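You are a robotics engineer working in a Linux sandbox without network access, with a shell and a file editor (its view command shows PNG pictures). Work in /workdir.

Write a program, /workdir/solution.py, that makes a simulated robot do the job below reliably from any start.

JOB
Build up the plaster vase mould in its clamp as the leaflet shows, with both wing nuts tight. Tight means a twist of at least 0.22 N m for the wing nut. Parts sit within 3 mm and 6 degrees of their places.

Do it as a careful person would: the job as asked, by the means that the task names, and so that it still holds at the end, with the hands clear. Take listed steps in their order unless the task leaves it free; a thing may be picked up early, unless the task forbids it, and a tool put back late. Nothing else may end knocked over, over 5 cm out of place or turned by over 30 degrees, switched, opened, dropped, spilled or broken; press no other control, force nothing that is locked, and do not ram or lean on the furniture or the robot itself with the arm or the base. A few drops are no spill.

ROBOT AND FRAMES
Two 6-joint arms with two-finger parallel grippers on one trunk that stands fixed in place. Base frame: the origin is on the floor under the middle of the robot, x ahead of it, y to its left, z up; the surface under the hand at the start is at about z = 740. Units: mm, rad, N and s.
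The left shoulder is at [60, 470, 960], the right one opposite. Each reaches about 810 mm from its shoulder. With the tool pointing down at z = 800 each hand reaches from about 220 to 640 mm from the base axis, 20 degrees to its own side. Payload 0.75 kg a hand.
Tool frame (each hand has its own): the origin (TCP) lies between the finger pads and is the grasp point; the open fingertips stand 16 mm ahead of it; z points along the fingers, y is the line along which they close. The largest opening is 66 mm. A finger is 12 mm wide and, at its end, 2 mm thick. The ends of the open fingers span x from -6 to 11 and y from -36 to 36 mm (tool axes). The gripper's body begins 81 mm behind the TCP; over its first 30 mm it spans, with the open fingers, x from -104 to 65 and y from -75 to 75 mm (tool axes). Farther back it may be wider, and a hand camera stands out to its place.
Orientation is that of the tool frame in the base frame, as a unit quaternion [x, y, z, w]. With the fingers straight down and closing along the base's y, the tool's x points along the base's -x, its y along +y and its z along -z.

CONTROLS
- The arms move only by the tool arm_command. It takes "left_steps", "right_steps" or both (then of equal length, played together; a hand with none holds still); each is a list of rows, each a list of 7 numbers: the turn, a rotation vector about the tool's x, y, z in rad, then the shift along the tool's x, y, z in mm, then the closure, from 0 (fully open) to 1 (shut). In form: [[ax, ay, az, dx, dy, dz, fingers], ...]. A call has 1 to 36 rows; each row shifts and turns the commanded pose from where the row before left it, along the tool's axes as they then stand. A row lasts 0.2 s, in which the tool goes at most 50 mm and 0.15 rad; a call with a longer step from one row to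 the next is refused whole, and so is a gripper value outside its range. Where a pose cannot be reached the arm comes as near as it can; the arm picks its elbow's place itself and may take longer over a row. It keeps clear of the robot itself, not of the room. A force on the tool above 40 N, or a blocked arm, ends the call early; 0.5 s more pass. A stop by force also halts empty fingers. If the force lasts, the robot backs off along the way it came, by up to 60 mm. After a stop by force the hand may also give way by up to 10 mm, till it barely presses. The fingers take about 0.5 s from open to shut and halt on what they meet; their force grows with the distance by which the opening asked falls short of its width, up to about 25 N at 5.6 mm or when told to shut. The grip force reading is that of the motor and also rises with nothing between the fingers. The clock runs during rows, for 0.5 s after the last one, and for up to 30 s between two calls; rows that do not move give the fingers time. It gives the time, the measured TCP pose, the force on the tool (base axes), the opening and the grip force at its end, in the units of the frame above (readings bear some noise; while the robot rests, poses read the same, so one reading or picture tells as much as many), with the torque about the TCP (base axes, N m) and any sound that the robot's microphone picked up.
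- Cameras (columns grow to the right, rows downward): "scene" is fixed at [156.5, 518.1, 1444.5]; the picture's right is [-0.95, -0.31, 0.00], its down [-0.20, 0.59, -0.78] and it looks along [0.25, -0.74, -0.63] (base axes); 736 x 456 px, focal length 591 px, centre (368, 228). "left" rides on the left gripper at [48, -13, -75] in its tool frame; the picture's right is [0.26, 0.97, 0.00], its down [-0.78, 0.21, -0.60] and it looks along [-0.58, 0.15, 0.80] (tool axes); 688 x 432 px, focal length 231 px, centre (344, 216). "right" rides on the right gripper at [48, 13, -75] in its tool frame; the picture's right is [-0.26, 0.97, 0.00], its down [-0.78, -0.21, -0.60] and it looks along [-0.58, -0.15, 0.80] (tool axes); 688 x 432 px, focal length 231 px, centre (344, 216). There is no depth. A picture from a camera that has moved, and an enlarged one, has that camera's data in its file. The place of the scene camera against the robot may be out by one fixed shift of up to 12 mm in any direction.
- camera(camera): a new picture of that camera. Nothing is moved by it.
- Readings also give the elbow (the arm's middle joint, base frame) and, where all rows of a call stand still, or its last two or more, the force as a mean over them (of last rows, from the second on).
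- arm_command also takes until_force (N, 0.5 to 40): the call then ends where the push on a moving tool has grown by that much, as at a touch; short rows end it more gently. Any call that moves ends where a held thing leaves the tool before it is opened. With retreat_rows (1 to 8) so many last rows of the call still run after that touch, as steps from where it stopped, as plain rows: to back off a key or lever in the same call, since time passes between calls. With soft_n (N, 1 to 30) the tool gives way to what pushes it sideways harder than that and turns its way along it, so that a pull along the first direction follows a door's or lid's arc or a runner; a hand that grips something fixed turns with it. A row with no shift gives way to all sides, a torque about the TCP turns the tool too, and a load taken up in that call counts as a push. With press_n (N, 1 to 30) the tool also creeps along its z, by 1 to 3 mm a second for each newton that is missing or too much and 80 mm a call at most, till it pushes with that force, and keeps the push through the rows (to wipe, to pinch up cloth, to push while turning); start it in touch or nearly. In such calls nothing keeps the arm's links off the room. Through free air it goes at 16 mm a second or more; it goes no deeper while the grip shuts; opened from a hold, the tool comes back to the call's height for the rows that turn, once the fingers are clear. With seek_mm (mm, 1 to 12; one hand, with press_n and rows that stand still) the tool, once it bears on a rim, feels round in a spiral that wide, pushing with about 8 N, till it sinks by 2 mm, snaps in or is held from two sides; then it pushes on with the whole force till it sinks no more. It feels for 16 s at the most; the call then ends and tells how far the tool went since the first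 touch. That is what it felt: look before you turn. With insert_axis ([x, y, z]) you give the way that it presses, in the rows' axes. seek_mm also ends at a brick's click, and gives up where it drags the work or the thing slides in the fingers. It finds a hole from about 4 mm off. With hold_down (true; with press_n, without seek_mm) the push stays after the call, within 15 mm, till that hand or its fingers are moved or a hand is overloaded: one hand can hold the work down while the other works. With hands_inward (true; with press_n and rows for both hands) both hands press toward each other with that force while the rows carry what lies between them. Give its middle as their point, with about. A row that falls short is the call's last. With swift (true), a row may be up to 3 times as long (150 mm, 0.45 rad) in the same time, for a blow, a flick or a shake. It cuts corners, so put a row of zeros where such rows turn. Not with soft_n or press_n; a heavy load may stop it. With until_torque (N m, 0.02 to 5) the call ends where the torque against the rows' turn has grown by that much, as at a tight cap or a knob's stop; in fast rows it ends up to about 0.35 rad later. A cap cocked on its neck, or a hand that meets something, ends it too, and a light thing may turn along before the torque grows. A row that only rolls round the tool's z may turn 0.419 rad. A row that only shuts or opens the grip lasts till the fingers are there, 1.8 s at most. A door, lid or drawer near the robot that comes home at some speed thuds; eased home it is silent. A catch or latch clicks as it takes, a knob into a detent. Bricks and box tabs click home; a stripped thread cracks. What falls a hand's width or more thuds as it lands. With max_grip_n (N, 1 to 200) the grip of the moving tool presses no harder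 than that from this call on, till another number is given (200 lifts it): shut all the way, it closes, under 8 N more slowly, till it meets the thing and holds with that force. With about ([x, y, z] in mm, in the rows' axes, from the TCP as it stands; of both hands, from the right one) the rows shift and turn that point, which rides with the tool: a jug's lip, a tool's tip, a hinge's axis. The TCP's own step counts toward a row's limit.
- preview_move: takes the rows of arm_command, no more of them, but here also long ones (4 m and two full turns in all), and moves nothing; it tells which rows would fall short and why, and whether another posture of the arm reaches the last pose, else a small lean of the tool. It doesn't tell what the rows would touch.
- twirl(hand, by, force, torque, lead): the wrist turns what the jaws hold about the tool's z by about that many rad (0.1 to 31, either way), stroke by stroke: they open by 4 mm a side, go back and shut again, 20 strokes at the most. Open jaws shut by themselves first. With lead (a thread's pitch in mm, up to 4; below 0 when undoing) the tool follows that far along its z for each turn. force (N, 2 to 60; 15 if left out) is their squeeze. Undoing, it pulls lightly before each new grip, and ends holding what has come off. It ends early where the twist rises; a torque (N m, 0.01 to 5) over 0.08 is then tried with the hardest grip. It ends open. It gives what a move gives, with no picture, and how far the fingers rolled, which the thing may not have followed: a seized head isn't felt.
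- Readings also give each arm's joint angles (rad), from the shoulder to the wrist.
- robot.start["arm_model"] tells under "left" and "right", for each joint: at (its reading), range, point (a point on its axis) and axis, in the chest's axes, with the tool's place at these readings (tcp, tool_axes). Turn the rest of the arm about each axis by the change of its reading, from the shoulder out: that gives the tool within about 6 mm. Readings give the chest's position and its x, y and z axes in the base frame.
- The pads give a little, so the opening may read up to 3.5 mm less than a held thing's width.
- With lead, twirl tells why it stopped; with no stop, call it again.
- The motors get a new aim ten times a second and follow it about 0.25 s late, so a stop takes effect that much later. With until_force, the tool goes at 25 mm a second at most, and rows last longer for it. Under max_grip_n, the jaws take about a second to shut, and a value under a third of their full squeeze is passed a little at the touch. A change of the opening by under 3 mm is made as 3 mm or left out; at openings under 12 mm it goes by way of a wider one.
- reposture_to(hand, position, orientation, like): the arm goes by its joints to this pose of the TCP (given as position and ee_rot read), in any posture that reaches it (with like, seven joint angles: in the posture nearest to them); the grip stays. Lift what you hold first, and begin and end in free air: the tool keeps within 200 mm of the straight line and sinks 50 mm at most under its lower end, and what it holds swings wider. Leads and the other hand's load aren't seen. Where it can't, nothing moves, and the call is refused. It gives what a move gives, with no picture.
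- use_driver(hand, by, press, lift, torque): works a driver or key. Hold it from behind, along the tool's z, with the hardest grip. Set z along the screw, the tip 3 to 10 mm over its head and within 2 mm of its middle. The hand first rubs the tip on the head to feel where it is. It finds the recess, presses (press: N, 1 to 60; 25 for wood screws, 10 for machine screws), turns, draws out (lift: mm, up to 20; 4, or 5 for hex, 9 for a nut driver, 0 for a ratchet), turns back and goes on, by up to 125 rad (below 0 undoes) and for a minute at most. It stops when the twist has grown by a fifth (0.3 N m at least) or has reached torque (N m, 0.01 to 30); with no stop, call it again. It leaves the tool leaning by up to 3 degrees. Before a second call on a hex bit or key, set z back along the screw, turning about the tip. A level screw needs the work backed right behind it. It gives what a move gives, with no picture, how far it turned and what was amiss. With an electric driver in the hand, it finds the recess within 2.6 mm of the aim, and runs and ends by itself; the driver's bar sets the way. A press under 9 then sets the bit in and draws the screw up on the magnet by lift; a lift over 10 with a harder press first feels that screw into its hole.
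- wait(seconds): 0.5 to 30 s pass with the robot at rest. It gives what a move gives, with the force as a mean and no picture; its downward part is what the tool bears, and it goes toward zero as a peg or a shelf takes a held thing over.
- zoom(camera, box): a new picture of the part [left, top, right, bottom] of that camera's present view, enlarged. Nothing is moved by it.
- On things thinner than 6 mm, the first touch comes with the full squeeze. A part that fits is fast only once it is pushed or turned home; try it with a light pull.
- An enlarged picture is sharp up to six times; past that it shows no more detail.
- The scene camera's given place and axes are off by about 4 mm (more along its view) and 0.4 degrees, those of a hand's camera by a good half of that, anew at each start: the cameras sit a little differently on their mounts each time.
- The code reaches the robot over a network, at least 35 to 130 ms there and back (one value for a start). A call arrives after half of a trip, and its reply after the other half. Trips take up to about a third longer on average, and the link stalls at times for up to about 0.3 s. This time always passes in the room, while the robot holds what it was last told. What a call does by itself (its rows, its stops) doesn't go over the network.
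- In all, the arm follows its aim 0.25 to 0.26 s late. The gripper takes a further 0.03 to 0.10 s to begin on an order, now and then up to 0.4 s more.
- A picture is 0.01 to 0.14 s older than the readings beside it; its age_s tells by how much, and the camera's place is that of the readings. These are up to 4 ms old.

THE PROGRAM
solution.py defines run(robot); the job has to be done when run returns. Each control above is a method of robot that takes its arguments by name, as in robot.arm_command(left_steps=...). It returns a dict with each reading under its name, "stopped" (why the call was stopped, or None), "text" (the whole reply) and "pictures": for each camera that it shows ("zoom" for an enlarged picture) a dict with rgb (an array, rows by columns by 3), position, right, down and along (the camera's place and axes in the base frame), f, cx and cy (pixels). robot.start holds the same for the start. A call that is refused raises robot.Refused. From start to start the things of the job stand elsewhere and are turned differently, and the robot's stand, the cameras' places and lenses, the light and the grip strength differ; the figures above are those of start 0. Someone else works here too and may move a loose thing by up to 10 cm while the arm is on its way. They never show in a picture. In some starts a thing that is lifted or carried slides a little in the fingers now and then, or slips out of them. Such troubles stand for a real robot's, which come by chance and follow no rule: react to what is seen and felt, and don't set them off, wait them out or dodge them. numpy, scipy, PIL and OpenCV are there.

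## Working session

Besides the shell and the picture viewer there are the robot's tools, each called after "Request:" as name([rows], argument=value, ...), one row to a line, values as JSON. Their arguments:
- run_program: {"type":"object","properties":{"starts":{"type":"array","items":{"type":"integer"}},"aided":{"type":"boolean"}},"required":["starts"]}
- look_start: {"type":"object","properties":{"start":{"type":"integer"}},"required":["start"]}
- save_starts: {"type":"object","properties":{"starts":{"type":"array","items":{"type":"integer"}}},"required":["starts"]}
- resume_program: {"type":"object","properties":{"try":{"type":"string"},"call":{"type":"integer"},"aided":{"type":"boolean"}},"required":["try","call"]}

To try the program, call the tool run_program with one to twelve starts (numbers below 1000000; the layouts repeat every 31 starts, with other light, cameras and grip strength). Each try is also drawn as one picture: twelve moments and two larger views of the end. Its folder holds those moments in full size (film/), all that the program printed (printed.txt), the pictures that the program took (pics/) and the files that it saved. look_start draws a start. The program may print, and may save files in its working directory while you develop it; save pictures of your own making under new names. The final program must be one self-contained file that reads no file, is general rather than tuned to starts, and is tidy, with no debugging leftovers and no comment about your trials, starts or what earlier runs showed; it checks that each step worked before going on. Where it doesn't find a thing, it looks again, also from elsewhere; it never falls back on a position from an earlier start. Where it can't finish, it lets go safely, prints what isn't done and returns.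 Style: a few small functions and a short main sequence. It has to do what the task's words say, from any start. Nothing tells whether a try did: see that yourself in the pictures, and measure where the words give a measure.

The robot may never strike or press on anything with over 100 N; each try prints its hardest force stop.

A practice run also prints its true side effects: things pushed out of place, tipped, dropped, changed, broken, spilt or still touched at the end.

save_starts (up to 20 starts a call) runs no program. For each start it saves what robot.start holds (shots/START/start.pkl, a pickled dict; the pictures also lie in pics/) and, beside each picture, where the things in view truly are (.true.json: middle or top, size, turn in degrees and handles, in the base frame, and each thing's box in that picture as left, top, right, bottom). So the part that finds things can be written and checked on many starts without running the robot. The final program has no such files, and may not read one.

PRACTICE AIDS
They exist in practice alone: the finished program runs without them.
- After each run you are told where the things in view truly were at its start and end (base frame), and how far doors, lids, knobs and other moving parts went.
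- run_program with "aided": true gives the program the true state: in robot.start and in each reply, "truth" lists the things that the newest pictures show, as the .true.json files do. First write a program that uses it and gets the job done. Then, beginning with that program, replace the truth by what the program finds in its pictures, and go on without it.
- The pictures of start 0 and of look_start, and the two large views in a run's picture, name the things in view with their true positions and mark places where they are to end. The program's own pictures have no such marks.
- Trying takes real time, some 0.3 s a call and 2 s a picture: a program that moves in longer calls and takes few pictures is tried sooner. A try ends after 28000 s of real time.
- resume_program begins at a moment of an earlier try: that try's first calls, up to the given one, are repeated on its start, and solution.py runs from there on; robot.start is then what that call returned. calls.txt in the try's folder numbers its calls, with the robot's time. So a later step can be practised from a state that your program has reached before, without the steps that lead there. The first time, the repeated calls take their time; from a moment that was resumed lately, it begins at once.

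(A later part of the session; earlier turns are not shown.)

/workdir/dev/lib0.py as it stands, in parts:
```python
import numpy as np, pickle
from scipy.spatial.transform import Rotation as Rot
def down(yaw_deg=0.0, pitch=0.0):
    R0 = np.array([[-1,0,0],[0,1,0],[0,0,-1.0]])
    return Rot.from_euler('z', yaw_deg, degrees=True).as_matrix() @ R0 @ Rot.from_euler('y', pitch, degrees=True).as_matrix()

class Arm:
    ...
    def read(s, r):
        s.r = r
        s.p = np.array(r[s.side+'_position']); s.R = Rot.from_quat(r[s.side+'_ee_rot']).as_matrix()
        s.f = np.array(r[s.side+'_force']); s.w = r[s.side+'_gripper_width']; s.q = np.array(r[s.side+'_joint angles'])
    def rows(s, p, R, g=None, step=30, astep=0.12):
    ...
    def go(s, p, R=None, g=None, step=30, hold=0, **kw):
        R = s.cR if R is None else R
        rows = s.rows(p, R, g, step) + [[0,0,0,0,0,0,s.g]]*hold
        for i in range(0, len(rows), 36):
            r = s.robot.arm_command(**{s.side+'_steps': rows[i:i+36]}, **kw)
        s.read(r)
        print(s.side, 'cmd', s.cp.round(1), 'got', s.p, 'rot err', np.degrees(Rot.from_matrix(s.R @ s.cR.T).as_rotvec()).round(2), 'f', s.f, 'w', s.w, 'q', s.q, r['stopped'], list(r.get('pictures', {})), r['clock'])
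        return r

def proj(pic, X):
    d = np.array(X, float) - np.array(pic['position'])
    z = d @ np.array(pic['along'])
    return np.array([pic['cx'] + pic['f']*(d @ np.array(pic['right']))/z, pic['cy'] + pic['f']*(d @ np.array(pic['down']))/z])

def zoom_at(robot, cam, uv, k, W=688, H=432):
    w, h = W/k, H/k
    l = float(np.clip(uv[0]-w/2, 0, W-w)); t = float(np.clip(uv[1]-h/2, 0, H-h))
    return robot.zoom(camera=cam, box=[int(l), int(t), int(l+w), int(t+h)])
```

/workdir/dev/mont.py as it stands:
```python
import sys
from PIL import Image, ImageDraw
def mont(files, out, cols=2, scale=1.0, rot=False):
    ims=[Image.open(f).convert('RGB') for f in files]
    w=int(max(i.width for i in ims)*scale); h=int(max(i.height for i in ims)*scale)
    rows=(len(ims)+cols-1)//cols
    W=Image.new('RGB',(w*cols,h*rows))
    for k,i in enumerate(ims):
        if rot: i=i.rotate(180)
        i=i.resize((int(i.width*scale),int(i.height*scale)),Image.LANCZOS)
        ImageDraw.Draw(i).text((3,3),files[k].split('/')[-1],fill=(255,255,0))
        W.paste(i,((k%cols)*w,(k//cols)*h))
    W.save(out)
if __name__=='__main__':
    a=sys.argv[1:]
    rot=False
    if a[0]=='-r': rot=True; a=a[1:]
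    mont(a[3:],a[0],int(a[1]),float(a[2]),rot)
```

Request:
run_program(starts=[0,4,8], aided=true)

```text
start 0: the program ran to its end; ended at 7 s after 10 calls; force stops 0; side effects: none; picture: runs/005_start0/film.png
truly, at the start (base frame, mm): plaster foot piece middle [536.0, -338.0, 754.0], turned -92.0 degrees; plaster mould half middle [522.0, 110.0, 780.0], turned -50.0 degrees; plaster mould half middle [486.0, 21.0, 780.0], turned 177.0 degrees; mould band middle [322.0, -350.0, 748.0], turned 98.0 degrees; plaster pouring collar middle [341.0, 78.0, 754.0], turned 76.0 degrees; clamp bar middle [258.0, -137.0, 747.0], turned -95.0 degrees; wing nut middle [332.0, 0.0, 748.0], turned 118.0 degrees; wing nut middle [550.0, -73.0, 748.0], turned -128.0 degrees; firing rod middle [355.0, 211.0, 763.0], turned 0.0 degrees; drilled post middle [495.0, 250.0, 838.0], turned -90.0 degrees; firing rod middle [355.0, 251.0, 763.0], turned 0.0 degrees; mould leaflet middle [695.0, -187.0, 873.0], turned -91.0 degrees; firing rod middle [355.0, 291.0, 763.0], turned 0.0 degrees; rod rest middle [400.0, 250.0, 753.0], turned -90.0 degrees
truly, at the end (base frame, mm): plaster foot piece middle [536.0, -338.0, 754.0], turned -92.0 degrees; plaster mould half middle [522.0, 110.0, 780.0], turned -50.0 degrees; plaster mould half middle [486.0, 21.0, 780.0], turned 177.0 degrees; mould band middle [322.0, -350.0, 748.0], turned 98.0 degrees; plaster pouring collar middle [341.0, 78.0, 754.0], turned 76.0 degrees; clamp bar middle [258.0, -137.0, 747.0], turned -95.0 degrees; wing nut middle [332.0, 0.0, 748.0], turned 118.0 degrees; wing nut middle [550.0, -73.0, 748.0], turned -128.0 degrees

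start 4: the program ran to its end; ended at 7 s after 10 calls; force stops 0; side effects: none; picture: runs/005_start4/film.png
truly, at the start (base frame, mm): plaster foot piece middle [475.0, -231.0, 754.0], turned -108.0 degrees; plaster mould half middle [472.0, 143.0, 780.0], turned 57.0 degrees; plaster mould half middle [374.0, 211.0, 780.0], turned 92.0 degrees; mould band middle [312.0, -245.0, 748.0], turned -96.0 degrees; plaster pouring collar middle [555.0, 240.0, 754.0], turned 178.0 degrees; clamp bar middle [253.0, 58.0, 747.0], turned -85.0 degrees; wing nut middle [388.0, 119.0, 748.0], turned -155.0 degrees; wing nut middle [299.0, -102.0, 748.0], turned 115.0 degrees; firing rod middle [355.0, 310.0, 763.0], turned 0.0 degrees; drilled post middle [495.0, 350.0, 838.0], turned -90.0 degrees; firing rod middle [355.0, 350.0, 763.0], turned 0.0 degrees; firing rod middle [355.0, 390.0, 763.0], turned 0.0 degrees; rod rest middle [400.0, 350.0, 753.0], turned -90.0 degrees
truly, at the end (base frame, mm): plaster foot piece middle [475.0, -231.0, 754.0], turned -108.0 degrees; plaster mould half middle [472.0, 143.0, 780.0], turned 57.0 degrees; plaster mould half middle [374.0, 211.0, 780.0], turned 92.0 degrees; mould band middle [312.0, -245.0, 748.0], turned -96.0 degrees; plaster pouring collar middle [555.0, 240.0, 754.0], turned 178.0 degrees; clamp bar middle [253.0, 58.0, 747.0], turned -85.0 degrees; wing nut middle [388.0, 119.0, 748.0], turned -155.0 degrees; wing nut middle [299.0, -102.0, 748.0], turned 115.0 degrees; bead board middle [400.0, 680.0, 746.0], turned -90.0 degrees

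start 8: the program ran to its end; ended at 7 s after 10 calls; force stops 0; side effects: none; picture: runs/005_start8/film.png
truly, at the start (base frame, mm): plaster foot piece middle [517.0, -268.0, 754.0], turned -8.0 degrees; plaster mould half middle [591.0, 111.0, 780.0], turned 144.0 degrees; plaster mould half middle [383.0, 50.0, 780.0], turned 86.0 degrees; mould band middle [335.0, -303.0, 748.0], turned 89.0 degrees; plaster pouring collar middle [381.0, -125.0, 754.0], turned 122.0 degrees; clamp bar middle [304.0, -109.0, 747.0], turned -90.0 degrees; wing nut middle [594.0, -169.0, 748.0], turned -162.0 degrees; wing nut middle [429.0, -303.0, 748.0], turned -93.0 degrees; firing rod middle [405.0, 261.0, 763.0], turned 0.0 degrees; firing rod middle [405.0, 301.0, 763.0], turned 0.0 degrees; drilled post middle [545.0, 300.0, 838.0], turned -90.0 degrees; rod rest middle [450.0, 300.0, 753.0], turned -90.0 degrees; firing rod middle [405.0, 341.0, 763.0], turned 0.0 degrees
truly, at the end (base frame, mm): plaster foot piece middle [517.0, -268.0, 754.0], turned -8.0 degrees; plaster mould half middle [591.0, 111.0, 780.0], turned 144.0 degrees; plaster mould half middle [383.0, 50.0, 780.0], turned 86.0 degrees; mould band middle [335.0, -303.0, 748.0], turned 89.0 degrees; plaster pouring collar middle [381.0, -125.0, 754.0], turned 122.0 degrees; clamp bar middle [304.0, -109.0, 747.0], turned -90.0 degrees; wing nut middle [594.0, -169.0, 748.0], turned -162.0 degrees; wing nut middle [429.0, -303.0, 748.0], turned -93.0 degrees
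```

```bash
cd /workdir; ls runs; python3 dev/mont.py /tmp/a.png 2 1 runs/005_start0/pics/*zoom.png;  python3 dev/mont.py /tmp/b.png 2 1 runs/006_start4/pics/*zoom.png; python3 dev/mont.py /tmp/c.png 2 1 runs/007_start8/pics/*zoom.png
```

```text
002_start0
003_start0
004_start0
005_start0
005_start4
005_start8Traceback (most recent call last):
  File "/workdir/dev/mont.py", line 18, in <module>
    mont(a[3:],a[0],int(a[1]),float(a[2]),rot)
    ~~~~^^^^^^^^^^^^^^^^^^^^^^^^^^^^^^^^^^^^^^
  File "/workdir/dev/mont.py", line 4, in mont
    ims=[Image.open(f).convert('RGB') for f in files]
         ~~~~~~~~~~^^^
    fp = builtins.open(filename, "rb")
FileNotFoundError: [Errno 2] No such file or directory: 'runs/006_start4/pics/*zoom.png'
Traceback (most recent call last):
  File "/workdir/dev/mont.py", line 18, in <module>
    mont(a[3:],a[0],int(a[1]),float(a[2]),rot)
    ~~~~^^^^^^^^^^^^^^^^^^^^^^^^^^^^^^^^^^^^^^
  File "/workdir/dev/mont.py", line 4, in mont
    ims=[Image.open(f).convert('RGB') for f in files]
         ~~~~~~~~~~^^^
FileNotFoundError: [Errno 2] No such file or directory: 'runs/007_start8/pics/*zoom.png'
```

```bash
cd /workdir; python3 dev/mont.py /tmp/b.png 2 1 runs/005_start4/pics/*zoom.png; python3 dev/mont.py /tmp/c.png 2 1 runs/005_start8/pics/*zoom.png
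```

```text
(no output)
```

View /tmp/a.png

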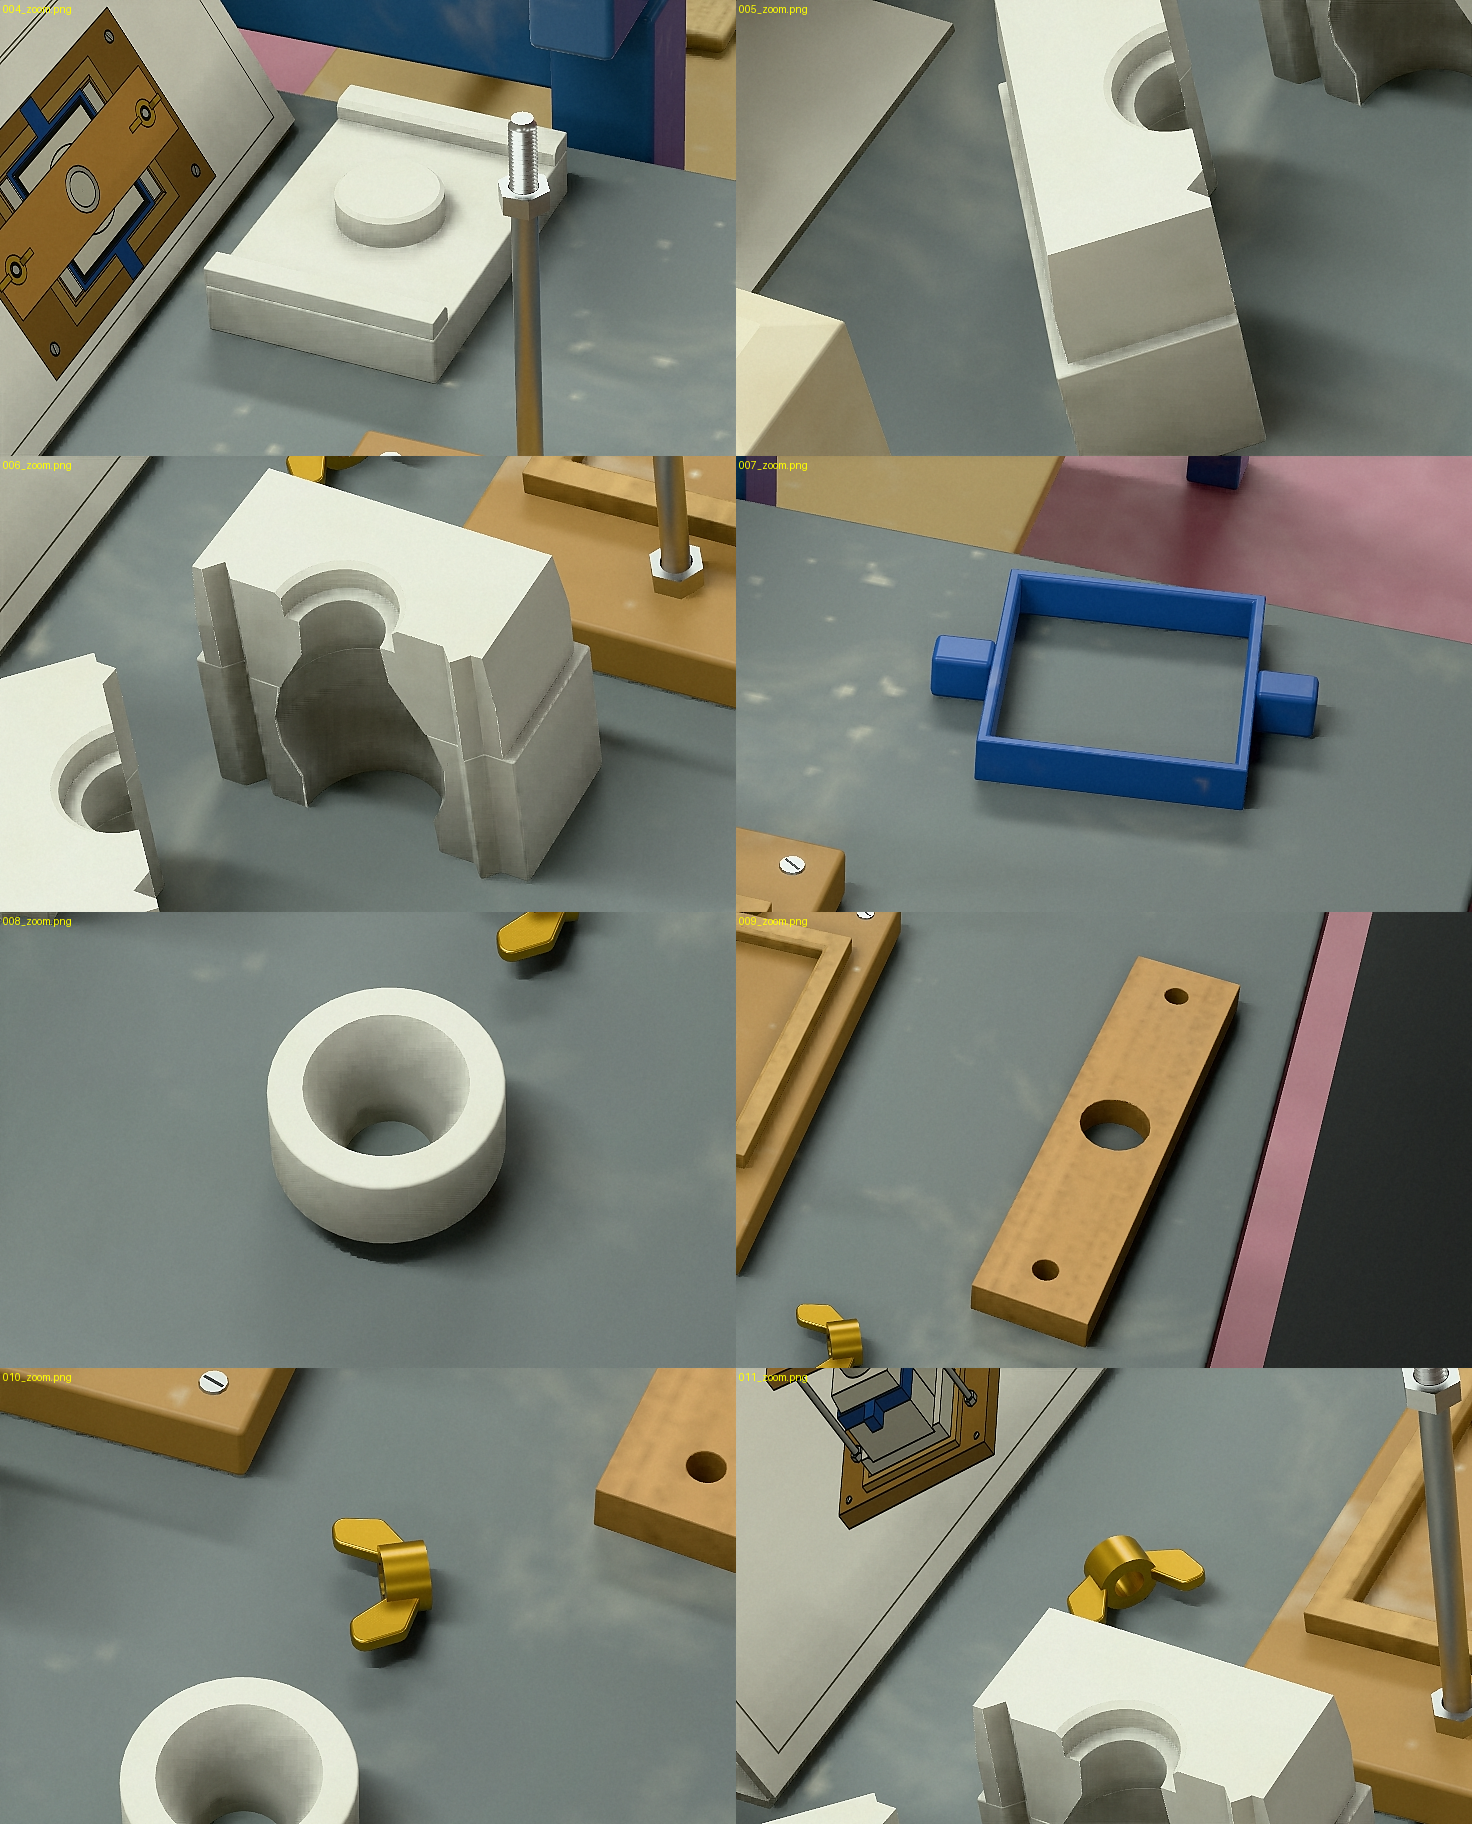

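View /tmp/b.png

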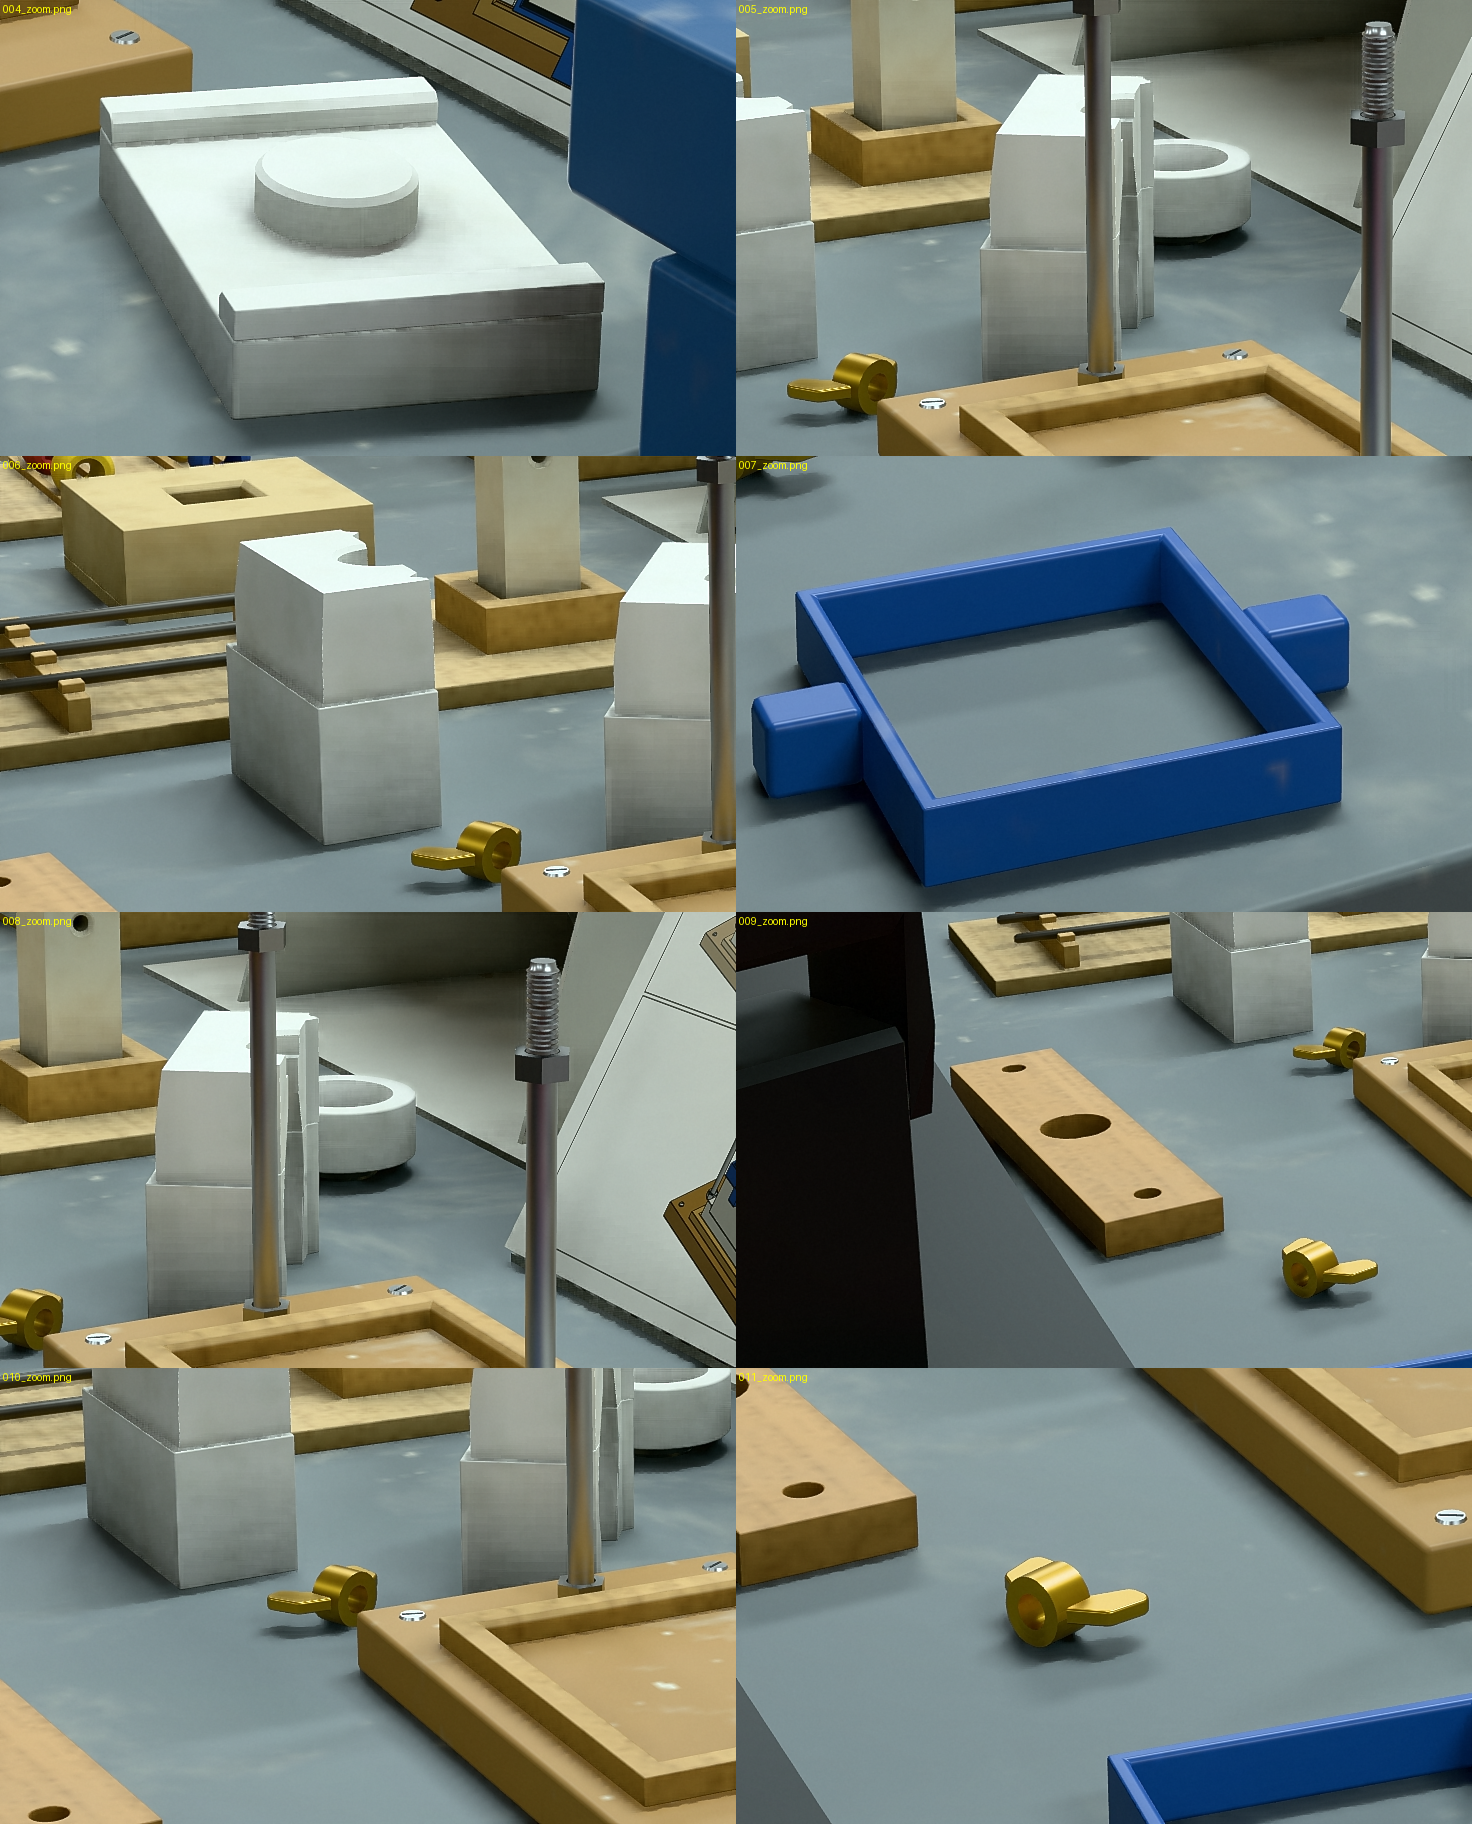

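```bash
cd /workdir/dev; cat > kin0.py <<'EOF'

J6 = [0,1,3,4,5,6]
class Kin:
    def __init__(s, start, side):
        m = start['arm_model'][side]
        s.at = np.array(m['at'])[J6]; s.pt = np.array(m['point'])[J6] + [0,0,960.0]
        s.ax = np.array(m['axis'])[J6]; s.ax /= np.linalg.norm(s.ax, axis=1)[:,None]
        s.rng = np.array(m['range'])[J6]
        s.tcp = np.array(m['tcp']) + [0,0,960.0]; s.R0 = Rot.from_matrix(np.array(m['tool_axes']).T).as_matrix()
    def fk(s, q, jac=False):
        R = np.eye(3); t = np.zeros(3); A=[]; P=[]
        for j in range(6):
            a = R @ s.ax[j]; p = R @ s.pt[j] + t
            A.append(a); P.append(p)
            Rj = Rot.from_rotvec(a*(q[j]-s.at[j])).as_matrix()
            R = Rj @ R; t = Rj @ (t - p) + p
        p = R @ s.tcp + t
        if jac:
            A=np.array(A); P=np.array(P)
            return p, R @ s.R0, np.vstack([np.cross(A, p-P).T, A.T])
        return p, R @ s.R0
    def ik(s, p, R, q):
        q = np.array(q, float)
        for i in range(40):
            pc, Rc, J = s.fk(q, True)
            e = np.r_[p-pc, Rot.from_matrix(R @ Rc.T).as_rotvec()]
            if np.abs(e*[1,1,1,300,300,300]).max() < 1e-3: break
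            d = np.linalg.solve(J, e); q += d*min(1, 0.3/np.abs(d).max())
        return q
EOF
cat > e3.py <<'EOF'
def run(robot):
    R = Arm(robot, 'right'); L = Arm(robot, 'left')
    K = Kin(robot.start, 'right')
    log = []
    def rec(tag, r):
        log.append((tag, R.cp.copy(), R.cR.copy(), {k:v for k,v in r.items() if k not in ('pictures','truth')}))
    L.go([250, 400, 1060], down(0))
    rec('go', R.go([420, -150, 950], down(0)))
    for i in range(4):
        r = robot.wait(seconds=[0.5,1,3,10][i]); rec('wait', r)
    q0 = K.ik(R.cp, R.cR, R.q[J6])
    for j in range(6):
        for k in list(range(1,7))+list(range(5,-7,-1))+list(range(-5,1)):
            q = q0.copy(); q[j] += k*0.006
            p, Rm = K.fk(q)
            rec(('j',j,k), R.go(p, Rm))
    pickle.dump((robot.start['arm_model'], log), open('log.pkl','wb'))
EOF
cat lib0.py kin0.py e3.py > ../solution.py
```

```text
(no output)
```

Request:
run_program(starts=[0])

```text
start 0: the program ran to its end; ended at 138 s after 150 calls; force stops 0; side effects: none; picture: runs/006_start0/film.png
truly, at the start (base frame, mm): plaster foot piece middle [536.0, -338.0, 754.0], turned -92.0 degrees; plaster mould half middle [522.0, 110.0, 780.0], turned -50.0 degrees; plaster mould half middle [486.0, 21.0, 780.0], turned 177.0 degrees; mould band middle [322.0, -350.0, 748.0], turned 98.0 degrees; plaster pouring collar middle [341.0, 78.0, 754.0], turned 76.0 degrees; clamp bar middle [258.0, -137.0, 747.0], turned -95.0 degrees; wing nut middle [332.0, 0.0, 748.0], turned 118.0 degrees; wing nut middle [550.0, -73.0, 748.0], turned -128.0 degrees; firing rod middle [355.0, 211.0, 763.0], turned 0.0 degrees; drilled post middle [495.0, 250.0, 838.0], turned -90.0 degrees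; firing rod middle [355.0, 251.0, 763.0], turned 0.0 degrees; mould leaflet middle [695.0, -187.0, 873.0], turned -91.0 degrees; firing rod middle [355.0, 291.0, 763.0], turned 0.0 degrees; rod rest middle [400.0, 250.0, 753.0], turned -90.0 degrees
truly, at the end (base frame, mm): plaster foot piece middle [536.0, -338.0, 754.0], turned -92.0 degrees; plaster mould half middle [522.0, 110.0, 780.0], turned -50.0 degrees; plaster mould half middle [486.0, 21.0, 780.0], turned 177.0 degrees; mould band middle [322.0, -350.0, 748.0], turned 98.0 degrees; plaster pouring collar middle [341.0, 78.0, 754.0], turned 76.0 degrees; clamp bar middle [258.0, -137.0, 747.0], turned -95.0 degrees; wing nut middle [332.0, 0.0, 748.0], turned 118.0 degrees; wing nut middle [550.0, -73.0, 748.0], turned -128.0 degrees; mould leaflet middle [695.0, -187.0, 873.0], turned -91.0 degrees; firing rod middle [355.0, 291.0, 763.0], turned 0.0 degrees; square foot middle [420.0, 410.0, 759.0], turned -90.0 degrees; firing rod middle [355.0, 251.0, 763.0], turned 0.0 degrees; drilled post middle [495.0, 250.0, 838.0], turned -90.0 degrees; firing rod middle [355.0, 211.0, 763.0], turned 0.0 degrees; rod rest middle [400.0, 250.0, 753.0], turned -90.0 degrees; bead board middle [400.0, 580.0, 746.0], turned -90.0 degrees
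0.003  1.395  0.747] None [] 126.4
right cmd [ 420. -150.  950.] got [ 418.8 -149.7  948.3] rot err [-0.46  0.12 -0.46] f [2.  1.6 0.7] w 65.9 q [ 0.73   0.463  0.     1.29  -0.003  1.396  0.744] None [] 127.2
right cmd [ 420. -150.  950.] got [ 418.7 -149.7  948.2] rot err [-0.34  0.11 -0.57] f [0.4 1.6 1. ] w 65.9 q [ 0.73   0.463  0.     1.29  -0.003  1.396  0.74 ] None [] 128.0
right cmd [ 420. -150.  950.] got [ 418.7 -149.7  948.2] rot err [-0.34  0.11 -0.46] f [0.9 0.  0.9] w 65.9 q [ 0.73   0.463  0.     1.29  -0.003  1.396  0.731] None [] 129.0
right cmd [ 420. -150.  950.] got [ 418.8 -149.6  948.2] rot err [-0.46  0.11 -0.23] f [2.6 2.9 2. ] w 65.9 q [ 0.73   0.463  0.     1.29  -0.003  1.396  0.724] None [] 129.8
right cmd [ 420. -150.  950.] got [ 418.8 -149.7  948.1] rot err [-0.46  0.11 -0.34] f [2.3 2.8 2.2] w 65.9 q [ 0.73   0.463  0.     1.29  -0.003  1.396  0.717] None [] 130.5
right cmd [ 420. -150.  950.] got [ 418.8 -149.7  948. ] rot err [-0.46  0.11 -0.34] f [2.3 2.4 1.1] w 65.9 q [ 0.73   0.463  0.     1.29  -0.003  1.396  0.712] None [] 131.3
right cmd [ 420. -150.  950.] got [ 418.7 -149.7  948. ] rot err [-0.35  0.11 -0.46] f [1.6 2.8 0.5] w 65.9 q [ 0.73   0.463  0.     1.29  -0.003  1.395  0.707] None [] 132.1
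right cmd [ 420. -150.  950.] got [ 418.7 -149.8  947.9] rot err [-0.35  0.11 -0.34] f [-1.  -0.7  0. ] w 65.9 q [ 0.73   0.463  0.     1.292 -0.003  1.395  0.7  ] None [] 132.9
right cmd [ 420. -150.  950.] got [ 418.8 -149.8  948. ] rot err [-0.35  0.11 -0.  ] f [-0.4 -0.1  0.5] w 65.9 q [ 0.73   0.463  0.     1.29  -0.003  1.395  0.7  ] None [] 133.7
right cmd [ 420. -150.  950.] got [ 418.9 -149.7  948. ] rot err [-0.35  0.11 -0.11] f [-1.6 -2.2 -0.9] w 65.9 q [ 0.73   0.463  0.     1.29  -0.003  1.395  0.707] None [] 134.5
right cmd [ 420. -150.  950.] got [ 418.9 -149.7  948.1] rot err [-0.35  0.11  0.23] f [-2.  -2.8 -0.8] w 65.9 q [ 0.73   0.463  0.     1.29  -0.003  1.395  0.707] None [] 135.3
right cmd [ 420. -150.  950.] got [ 418.9 -149.6  948.2] rot err [-0.34  0.11  0.23] f [1.6 1.7 0.1] w 65.9 q [ 0.73   0.463  0.     1.29  -0.003  1.395  0.714] None [] 136.1
right cmd [ 420. -150.  950.] got [ 418.9 -149.6  948.1] rot err [-0.34  0.11  0.11] f [ 0.9  0.7 -0.2] w 65.9 q [ 0.73   0.463  0.     1.29  -0.003  1.395  0.721] None [] 136.9
right cmd [ 420. -150.  950.] got [ 418.9 -149.6  948.1] rot err [-0.34  0.11  0.11] f [1.5 0.4 0.4] w 65.9 q [ 0.73   0.463  0.     1.29  -0.003  1.395  0.728] None [] 137.7
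```

```bash
cd /workdir/dev; cat > /tmp/an.py <<'EOF'
import sys; sys.path.insert(0,'/workdir/dev')
exec(open('/workdir/dev/lib0.py').read()+open('/workdir/dev/kin0.py').read())
np.set_printoptions(precision=1,suppress=True,linewidth=200)
m,log=pickle.load(open(sys.argv[1],'rb'))
K=Kin({'arm_model':m},'right')
q0=None
for tag,cp,cR,r in log:
    q=np.array(r['right_joint angles'])[J6]
    qc=K.ik(cp,cR,q)
    if q0 is None: q0=qc
    p,R=K.fk(q)
    if tag[0]=='j' and tag[1] not in (0,1,4): continue
    print(tag,'cmd',(qc-q0)*1e3,'got',(q-q0)*1e3,'fk err',p-r['right_position'], r['right_force'])
EOF
python3 /tmp/an.py ../runs/006_start0/log.pkl
```

```text
go cmd [0. 0. 0. 0. 0. 0.] got [ -3.7 -12.4   4.7   2.4  10.5  -6.8] fk err [-0.4  0.2 -0. ] [-6.2, -5.8, -0.5]
wait cmd [ 0.  0. -0.  0.  0. -0.] got [-3.7 -9.4  1.7  2.4  8.5 -4.8] fk err [-0.1 -0.  -0.1] [-4.2, -3.8, 0.0]
wait cmd [ 0.  0. -0.  0.  0. -0.] got [-3.7 -9.4  1.7  2.4  8.5 -4.8] fk err [-0.3 -0.2 -0.1] [-4.4, -4.9, 0.3]
wait cmd [ 0.  0. -0.  0.  0. -0.] got [-3.7 -7.4 -0.3  2.4  6.5 -4.8] fk err [ 0.4  0.1 -0.6] [-3.4, -2.5, 0.0]
wait cmd [ 0.  0. -0.  0.  0. -0.] got [-2.7 -5.4 -2.3  2.4  6.5 -4.8] fk err [-0.2 -0.2  0.1] [-2.2, -2.4, 0.1]
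('j', 0, 1) cmd [ 6. -0.  0. -0. -0.  0.] got [ 6.3 -5.4 -2.3 -0.6  5.5  2.2] fk err [-0.1  0.4 -0.2] [-3.7, -3.7, -0.5]
('j', 0, 2) cmd [12. -0.  0.  0. -0. -0.] got [10.3 -5.4 -3.3 -2.6  5.5  2.2] fk err [-0.  -0.1  0.3] [-0.8, -0.4, 1.6]
('j', 0, 3) cmd [18. -0.  0.  0. -0. -0.] got [13.3 -5.4 -3.3 -2.6  3.5  2.2] fk err [ 0.7 -0.3  0.4] [-0.6, -2.4, 0.7]
('j', 0, 4) cmd [24. -0.  0.  0. -0.  0.] got [22.3 -5.4 -3.3 -2.6  1.5  2.2] fk err [-0.2  0.3  0.4] [0.5, 1.1, 2.1]
('j', 0, 5) cmd [30. -0.  0.  0. -0. -0.] got [29.3 -3.4 -3.3 -2.6  6.5  4.2] fk err [ 0.2  0.  -0.6] [-6.5, -7.0, -1.0]
('j', 0, 6) cmd [36. -0.  0.  0. -0. -0.] got [32.3 -3.4 -3.3 -2.6  5.5  4.2] fk err [ 0.1 -0.8 -0.4] [-0.1, -0.6, 1.2]
('j', 0, 5) cmd [30. -0.  0.  0. -0.  0.] got [32.3 -3.4 -3.3 -2.6  3.5  2.2] fk err [ 0.2 -0.6 -0.3] [-2.0, -1.8, 1.3]
('j', 0, 4) cmd [24. -0.  0.  0. -0.  0.] got [27.3 -3.4 -3.3 -2.6  0.5  0.2] fk err [-0.1  0.1 -0.1] [1.6, 3.1, 1.8]
('j', 0, 3) cmd [18. -0.  0.  0. -0. -0.] got [20.3 -3.4 -2.3 -2.6  0.5 -1.8] fk err [-0.1 -0.1  0. ] [-0.1, 0.7, 1.5]
('j', 0, 2) cmd [12. -0.  0. -0. -0.  0.] got [17.3 -3.4 -2.3 -3.6  1.5  2.2] fk err [-0.5  0.7  0.2] [-5.5, -3.8, -1.8]
('j', 0, 1) cmd [ 6. -0.  0.  0. -0. -0.] got [ 8.3 -2.4 -3.3 -2.6  5.5  2.2] fk err [-0.  -0.2 -0.2] [-3.0, -2.3, -0.2]
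('j', 0, 0) cmd [ 0. -0.  0.  0. -0. -0.] got [ 3.3 -2.4 -3.3 -2.6  5.5  2.2] fk err [-0.  -0.1 -0.2] [-3.4, -1.7, 0.2]
('j', 0, -1) cmd [-6. -0.  0.  0. -0. -0.] got [-2.7 -2.4 -3.3 -2.6  5.5  2.2] fk err [-0.1 -0.3  0. ] [-1.4, 0.5, 1.1]
('j', 0, -2) cmd [-12.  -0.   0.   0.  -0.   0.] got [-9.7 -2.4 -3.3 -2.6  3.5  2.2] fk err [0.4 0.  0.2] [-0.4, 0.7, 1.6]
('j', 0, -3) cmd [-18.  -0.   0.   0.  -0.  -0.] got [-16.7  -2.4  -3.3  -2.6   3.5   0.2] fk err [ 0.8 -0.4  0.3] [-0.5, -0.2, 1.6]
('j', 0, -4) cmd [-24.  -0.   0.   0.  -0.  -0.] got [-21.7  -2.4  -2.3  -2.6   3.5   0.2] fk err [ 0.1 -0.   0.1] [1.5, 0.4, 2.7]
('j', 0, -5) cmd [-30.  -0.   0.  -0.  -0.   0.] got [-28.7  -2.4  -2.3  -0.6   3.5   0.2] fk err [ 0.1 -0.1  0.3] [1.3, 1.3, 1.4]
('j', 0, -6) cmd [-36.  -0.   0.  -0.  -0.   0.] got [-33.7  -2.4  -2.3  -0.6   3.5   0.2] fk err [ 0.1 -0.3  0.3] [-2.3, -1.0, 0.0]
('j', 0, -5) cmd [-30.  -0.   0.  -0.  -0.   0.] got [-31.7  -2.4  -2.3  -0.6   3.5   4.2] fk err [-0.2  0.1  0.3] [-0.7, -1.0, 0.0]
('j', 0, -4) cmd [-24.  -0.   0.   0.  -0.  -0.] got [-28.7  -2.4  -2.3  -0.6   3.5   2.2] fk err [ 0.1 -0.4  0.5] [-2.6, -2.5, -0.2]
('j', 0, -3) cmd [-18.  -0.   0.   0.  -0.  -0.] got [-21.7  -2.4  -2.3  -0.6   3.5   2.2] fk err [-0.3 -0.   0.4] [-1.7, -1.6, -0.2]
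('j', 0, -2) cmd [-12.  -0.   0.   0.  -0.  -0.] got [-16.7  -2.4  -2.3  -0.6   1.5   2.2] fk err [0.2 0.2 0.6] [0.5, -0.4, 1.5]
('j', 0, -1) cmd [-6. -0.  0.  0. -0. -0.] got [-5.7 -0.4 -2.3 -3.6  3.5  2.2] fk err [-0.3 -0.2 -0.5] [-1.6, -1.1, 0.5]
('j', 0, 0) cmd [ 0. -0.  0.  0. -0.  0.] got [-2.7 -0.4 -2.3 -2.6  1.5  2.2] fk err [ 0.1 -0.1 -0.6] [-2.0, -0.7, 0.8]
('j', 1, 1) cmd [ 0.  6.  0.  0. -0. -0.] got [-2.7 -0.4 -2.3 -0.6  1.5  2.2] fk err [ 0.  -0.2 -0.5] [-3.2, -2.6, -1.1]
('j', 1, 2) cmd [ 0. 12.  0.  0. -0. -0.] got [-2.7 -0.4 -2.3 -0.6  1.5  2.2] fk err [ 0.2 -0.6  0.1] [-2.0, -1.9, 0.9]
('j', 1, 3) cmd [ 0. 18.  0.  0. -0. -0.] got [-2.7  9.6 -2.3 -0.6  1.5  2.2] fk err [ 0.6 -0.3 -0.3] [-4.7, -3.9, -0.8]
('j', 1, 4) cmd [ 0. 24.  0. -0. -0.  0.] got [-0.7 11.6 -2.3 -0.6  1.5  2.2] fk err [-0.3  0.1 -0.2] [0.7, -1.0, 2.2]
('j', 1, 5) cmd [ 0. 30.  0. -0. -0.  0.] got [-0.7 20.6 -2.3 -0.6  1.5  2.2] fk err [-0.   0.1 -0.2] [-3.0, -2.3, 0.6]
('j', 1, 6) cmd [ 0. 36.  0. -0. -0.  0.] got [-0.7 29.6 -2.3 -0.6  3.5  2.2] fk err [ 0.1  0.1 -0.5] [-5.6, -4.1, -0.9]
('j', 1, 5) cmd [ 0. 30.  0. -0. -0.  0.] got [-0.7 29.6 -2.3 -0.6  3.5  2.2] fk err [ 0.1  0.1 -0.4] [-1.0, 0.0, 2.0]
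('j', 1, 4) cmd [-0. 24.  0.  0. -0. -0.] got [-0.7 29.6 -2.3 -0.6  1.5  2.2] fk err [ 0.  -0.1 -0.4] [3.2, 3.2, 1.1]
('j', 1, 3) cmd [-0. 18.  0.  0. -0. -0.] got [-0.7 29.6 -2.3 -0.6  5.5  2.2] fk err [-0.1 -0.1 -0.4] [-2.5, -3.8, -2.8]
('j', 1, 2) cmd [-0. 12.  0.  0. -0. -0.] got [ 1.3 29.6 -3.3 -2.6  6.5  4.2] fk err [ 0.   0.2 -0.4] [-0.7, -0.4, -1.3]
('j', 1, 1) cmd [-0.  6.  0.  0. -0. -0.] got [ 1.3 29.6 -3.3 -2.6  3.5  4.2] fk err [-0.   0.1 -0.6] [6.8, 4.2, 0.1]
('j', 1, 0) cmd [-0. -0.  0.  0. -0. -0.] got [ 1.3 27.6 -3.3 -2.6  3.5  4.2] fk err [-0.   0.1  0.2] [1.2, 0.9, -2.8]
('j', 1, -1) cmd [-0. -6.  0.  0. -0. -0.] got [ 1.3 23.6 -2.3 -2.6  1.5  4.2] fk err [-0.   0.1 -0.1] [8.0, 7.3, 0.5]
('j', 1, -2) cmd [ -0. -12.   0.   0.  -0.  -0.] got [ 1.3 20.6 -2.3 -3.6  5.5  4.2] fk err [-0.2  0.1 -0.5] [6.3, 6.1, 0.4]
('j', 1, -3) cmd [ -0. -18.   0.   0.  -0.  -0.] got [ 1.3  9.6 -2.3 -2.6  0.5  4.2] fk err [0.2 0.3 0.5] [7.7, 7.9, 0.8]
('j', 1, -4) cmd [ -0. -24.   0.   0.  -0.  -0.] got [ 1.3  9.6 -0.3 -2.6  3.5  4.2] fk err [-0.1  0.  -0.3] [1.3, 2.3, -3.4]
('j', 1, -5) cmd [ -0. -30.   0.   0.  -0.  -0.] got [ 1.3  1.6 -2.3 -0.6  5.5  4.2] fk err [0.1 0.2 0.1] [5.1, 3.7, -2.0]
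('j', 1, -6) cmd [ -0. -36.   0.   0.  -0.  -0.] got [ 1.3 -0.4 -2.3 -2.6  6.5  4.2] fk err [0.4 0.1 0.1] [1.6, 0.7, -3.9]
('j', 1, -5) cmd [ -0. -30.   0.   0.  -0.  -0.] got [ 1.3 -2.4 -2.3 -2.6  6.5  4.2] fk err [0.4 0.  0.7] [4.6, 2.9, -1.9]
('j', 1, -4) cmd [ -0. -24.   0.   0.  -0.  -0.] got [ 1.3 -2.4 -2.3 -2.6  3.5  4.2] fk err [ 0.3 -0.2  0.6] [5.9, 5.8, 0.9]
('j', 1, -3) cmd [ -0. -18.   0.   0.  -0.  -0.] got [ 1.3 -2.4 -2.3 -2.6  0.5  4.2] fk err [ 0.6 -0.2  0.6] [4.2, 2.9, 0.6]
('j', 1, -2) cmd [ -0. -12.   0.   0.  -0.  -0.] got [ 1.3 -2.4 -0.3 -2.6  0.5  4.2] fk err [ 0.3 -0.4  0.3] [2.4, 1.9, 0.1]
('j', 1, -1) cmd [-0. -6.  0.  0. -0. -0.] got [ 1.3 -2.4  3.7 -2.6 -1.5  4.2] fk err [ 0.1 -0.4  0.3] [5.7, 4.4, 1.7]
('j', 1, 0) cmd [ 0. -0.  0. -0. -0.  0.] got [ 1.3 -2.4  3.7 -2.6 -1.5  4.2] fk err [ 0.2 -0.3  0.3] [-3.7, -4.1, -1.8]
('j', 4, 1) cmd [-0. -0.  0.  0.  6. -0.] got [ 3.3  1.6 -2.3 -7.6  5.5  5.2] fk err [-0.1  0.1  0.6] [0.8, 0.4, 0.3]
('j', 4, 2) cmd [-0. -0.  0. -0. 12.  0.] got [ 3.3  1.6 -2.3 -3.6 10.5  5.2] fk err [-0.1  0.2  0.4] [-1.5, -1.5, -1.1]
('j', 4, 3) cmd [ 0. -0.  0. -0. 18. -0.] got [ 3.3  1.6 -2.3 -3.6 10.5  5.2] fk err [-0.   0.3  0.6] [2.8, 2.5, 0.8]
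('j', 4, 4) cmd [-0. -0.  0. -0. 24.  0.] got [ 3.3  1.6 -0.3 -0.6 17.5  5.2] fk err [-0.2  0.   0.2] [-0.2, 1.2, -0.8]
('j', 4, 5) cmd [-0. -0.  0.  0. 30. -0.] got [ 3.3  1.6 -0.3 -0.6 29.5  5.2] fk err [-0.   0.2  0.1] [-1.1, -1.0, 0.2]
('j', 4, 6) cmd [-0. -0.  0. -0. 36.  0.] got [ 3.3  1.6 -0.3 -0.6 29.5  5.2] fk err [-0.   0.3  0.2] [0.1, 0.8, -0.2]
('j', 4, 5) cmd [-0. -0.  0.  0. 30. -0.] got [ 3.3  1.6 -0.3 -0.6 31.5  5.2] fk err [-0.1  0.2  0.2] [-2.3, -2.6, -1.0]
('j', 4, 4) cmd [-0. -0.  0. -0. 24.  0.] got [ 3.3  3.6 -0.3 -0.6 31.5  5.2] fk err [-0.3  0.  -0.8] [-0.7, -1.6, 0.3]
('j', 4, 3) cmd [-0. -0.  0. -0. 18.  0.] got [ 3.3  3.6 -0.3 -0.6 29.5  5.2] fk err [ 0.   0.3 -0.8] [-5.5, -4.7, -1.6]
('j', 4, 2) cmd [-0. -0.  0.  0. 12.  0.] got [ 3.3  3.6 -2.3 -3.6 20.5  5.2] fk err [ 0.2  0.1 -0.2] [-1.6, -2.6, -0.1]
('j', 4, 1) cmd [-0. -0.  0.  0.  6. -0.] got [ 3.3  3.6 -0.3 -2.6  6.5  5.2] fk err [-0.3 -0.  -0.4] [3.6, 4.3, 2.1]
('j', 4, 0) cmd [-0. -0.  0.  0. -0. -0.] got [ 3.3  3.6 -0.3 -2.6  5.5  5.2] fk err [-0.3 -0.1 -0.3] [-0.4, -0.8, 0.9]
('j', 4, -1) cmd [-0. -0.  0. -0. -6.  0.] got [ 3.3  3.6 -0.3 -2.6  5.5  5.2] fk err [-0.3 -0.1 -0.4] [-5.1, -4.2, -2.4]
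('j', 4, -2) cmd [ -0.  -0.   0.   0. -12.  -0.] got [ 3.3  3.6 -0.3 -2.6 -6.5  5.2] fk err [-0.1 -0.3 -0.5] [-0.2, 0.5, 0.1]
('j', 4, -3) cmd [ -0.  -0.   0.  -0. -18.   0.] got [ 3.3  3.6 -0.3 -2.6 -6.5  5.2] fk err [-0.1 -0.3 -0.5] [-1.6, -1.8, -0.2]
('j', 4, -4) cmd [ -0.  -0.   0.   0. -24.  -0.] got [  4.3   3.6  -0.3  -3.6 -17.5   5.2] fk err [-0.5  0.2 -0.5] [-0.3, -0.6, -0.1]
('j', 4, -5) cmd [ -0.  -0.   0.  -0. -30.   0.] got [  3.3   3.6  -2.3  -0.6 -20.5   4.2] fk err [-0.2  0.1  0.1] [-1.7, -1.0, 0.2]
('j', 4, -6) cmd [ -0.  -0.   0.   0. -36.  -0.] got [  3.3   3.6  -2.3  -2.6 -31.5   4.2] fk err [ 0.1  0.4 -0.3] [1.7, 1.1, 0.6]
('j', 4, -5) cmd [ -0.  -0.   0.   0. -30.  -0.] got [  3.3   3.6  -2.3  -2.6 -31.5   4.2] fk err [ 0.2  0.4 -0.2] [0.2, 0.8, -0.9]
('j', 4, -4) cmd [ -0.  -0.   0.  -0. -24.   0.] got [  3.3   3.6  -0.3  -2.6 -31.5   4.2] fk err [-0.3  0.3 -0.1] [3.4, 3.4, 1.2]
('j', 4, -3) cmd [ -0.  -0.   0.   0. -18.  -0.] got [  3.3   3.6   1.7  -2.6 -17.5   4.2] fk err [-0.1  0.2 -0.2] [-3.3, -3.4, -2.1]
('j', 4, -2) cmd [ -0.  -0.   0.  -0. -12.  -0.] got [  3.3   3.6   1.7  -3.6 -15.5   4.2] fk err [ 0.1  0.1 -0.2] [-0.8, -0.5, -0.8]
('j', 4, -1) cmd [-0. -0.  0. -0. -6.  0.] got [  3.3   3.6   1.7  -2.6 -13.5   4.2] fk err [-0.2  0.1 -0. ] [4.8, 3.5, 0.3]
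('j', 4, 0) cmd [-0. -0.  0.  0. -0. -0.] got [ 3.3  3.6  1.7 -3.6  1.5  4.2] fk err [-0.1 -0.  -0.5] [-4.7, -3.6, -1.4]
```

```bash
cd /workdir/dev; sed -i "s/^        print(s.side, 'cmd'/        if VERB: print(s.side, 'cmd'/; s/^import numpy as np, pickle/import numpy as np, pickle\nVERB=False/" lib0.py; cat > e4.py <<'EOF'
def run(robot):
    import time
    t0=time.time()
    R = Arm(robot, 'right'); L = Arm(robot, 'left')
    T = robot.start['truth']
    rr_ = [t for t in T if t['name']=='drilled post'][0]['centre']
    C = np.array([rr_[0]-45, rr_[1]-395, 760.0])
    rl = L.rows([200, 700, 1100], down(40)); rr = R.rows([200, -700, 1100], down(-40))
    n = max(len(rl), len(rr)); z=[[0]*7]
    robot.arm_command(left_steps=rl+z*(n-len(rl)), right_steps=rr+z*(n-len(rr)))
    r = robot.camera(camera='scene')
    pic = r['pictures']['scene']
    out = {'truth': T, 'start': {k:v for k,v in robot.start.items() if k!='pictures'}, 'scene':[pic], 'hand':[]}
    out['scene'].append(zoom_at(robot, 'scene', proj(pic, C+[0,0,50]), 2.7, 736, 456)['pictures']['zoom'])
    for t in T:
        if t['name'].startswith(('plaster','mould band','clamp')):
            out['scene'].append(zoom_at(robot, 'scene', proj(pic, t['centre']), 4.5, 736, 456)['pictures']['zoom'])
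    rng = np.random.default_rng(int(C[0]+C[1]+1000))
    for A, sg in ((R,-1),(L,1)):
        K = Kin(robot.start, A.side)
        k = 0
        while k < 14:
            yaw = rng.uniform(-100,100); pitch = rng.choice([0,0,rng.uniform(-20,35)])
            p = np.array([rng.uniform(260,560), rng.uniform(-330,250), rng.uniform(960,1020)])
            Rm = down(yaw, pitch)
            if np.hypot(p[0]-60, p[1]-sg*470) > 680: continue
            if p[1] > rr_[1]-280 and p[0] > rr_[0]-40: continue
            c = p + Rm @ [48, -13*sg, -75]
            d = Rm.T @ (C-c)
            rt = np.array([0.26*sg,0.97,0]); dn = np.array([-0.78,0.21*sg,-0.6]); al=np.array([-0.58,0.15*sg,0.8])
            u, v = 231*(d@rt)/(d@al), 231*(d@dn)/(d@al)
            if not (abs(u)<200 and -150<v<-90): continue
            r = A.go(p, Rm, step=45, hold=1)
            r = robot.camera(camera=A.side)
            out['hand'].append((A.side, A.cp, A.cR, {k:v for k,v in r.items() if k not in ('truth',)}))
            k += 1
        A.go([200, 700*sg, 1100], down(40*sg), step=45)
    pickle.dump(out, open('log.pkl','wb'))
    print('real', time.time()-t0)
EOF
cat lib0.py kin0.py e4.py > ../solution.py
```

```text
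(no output)
```

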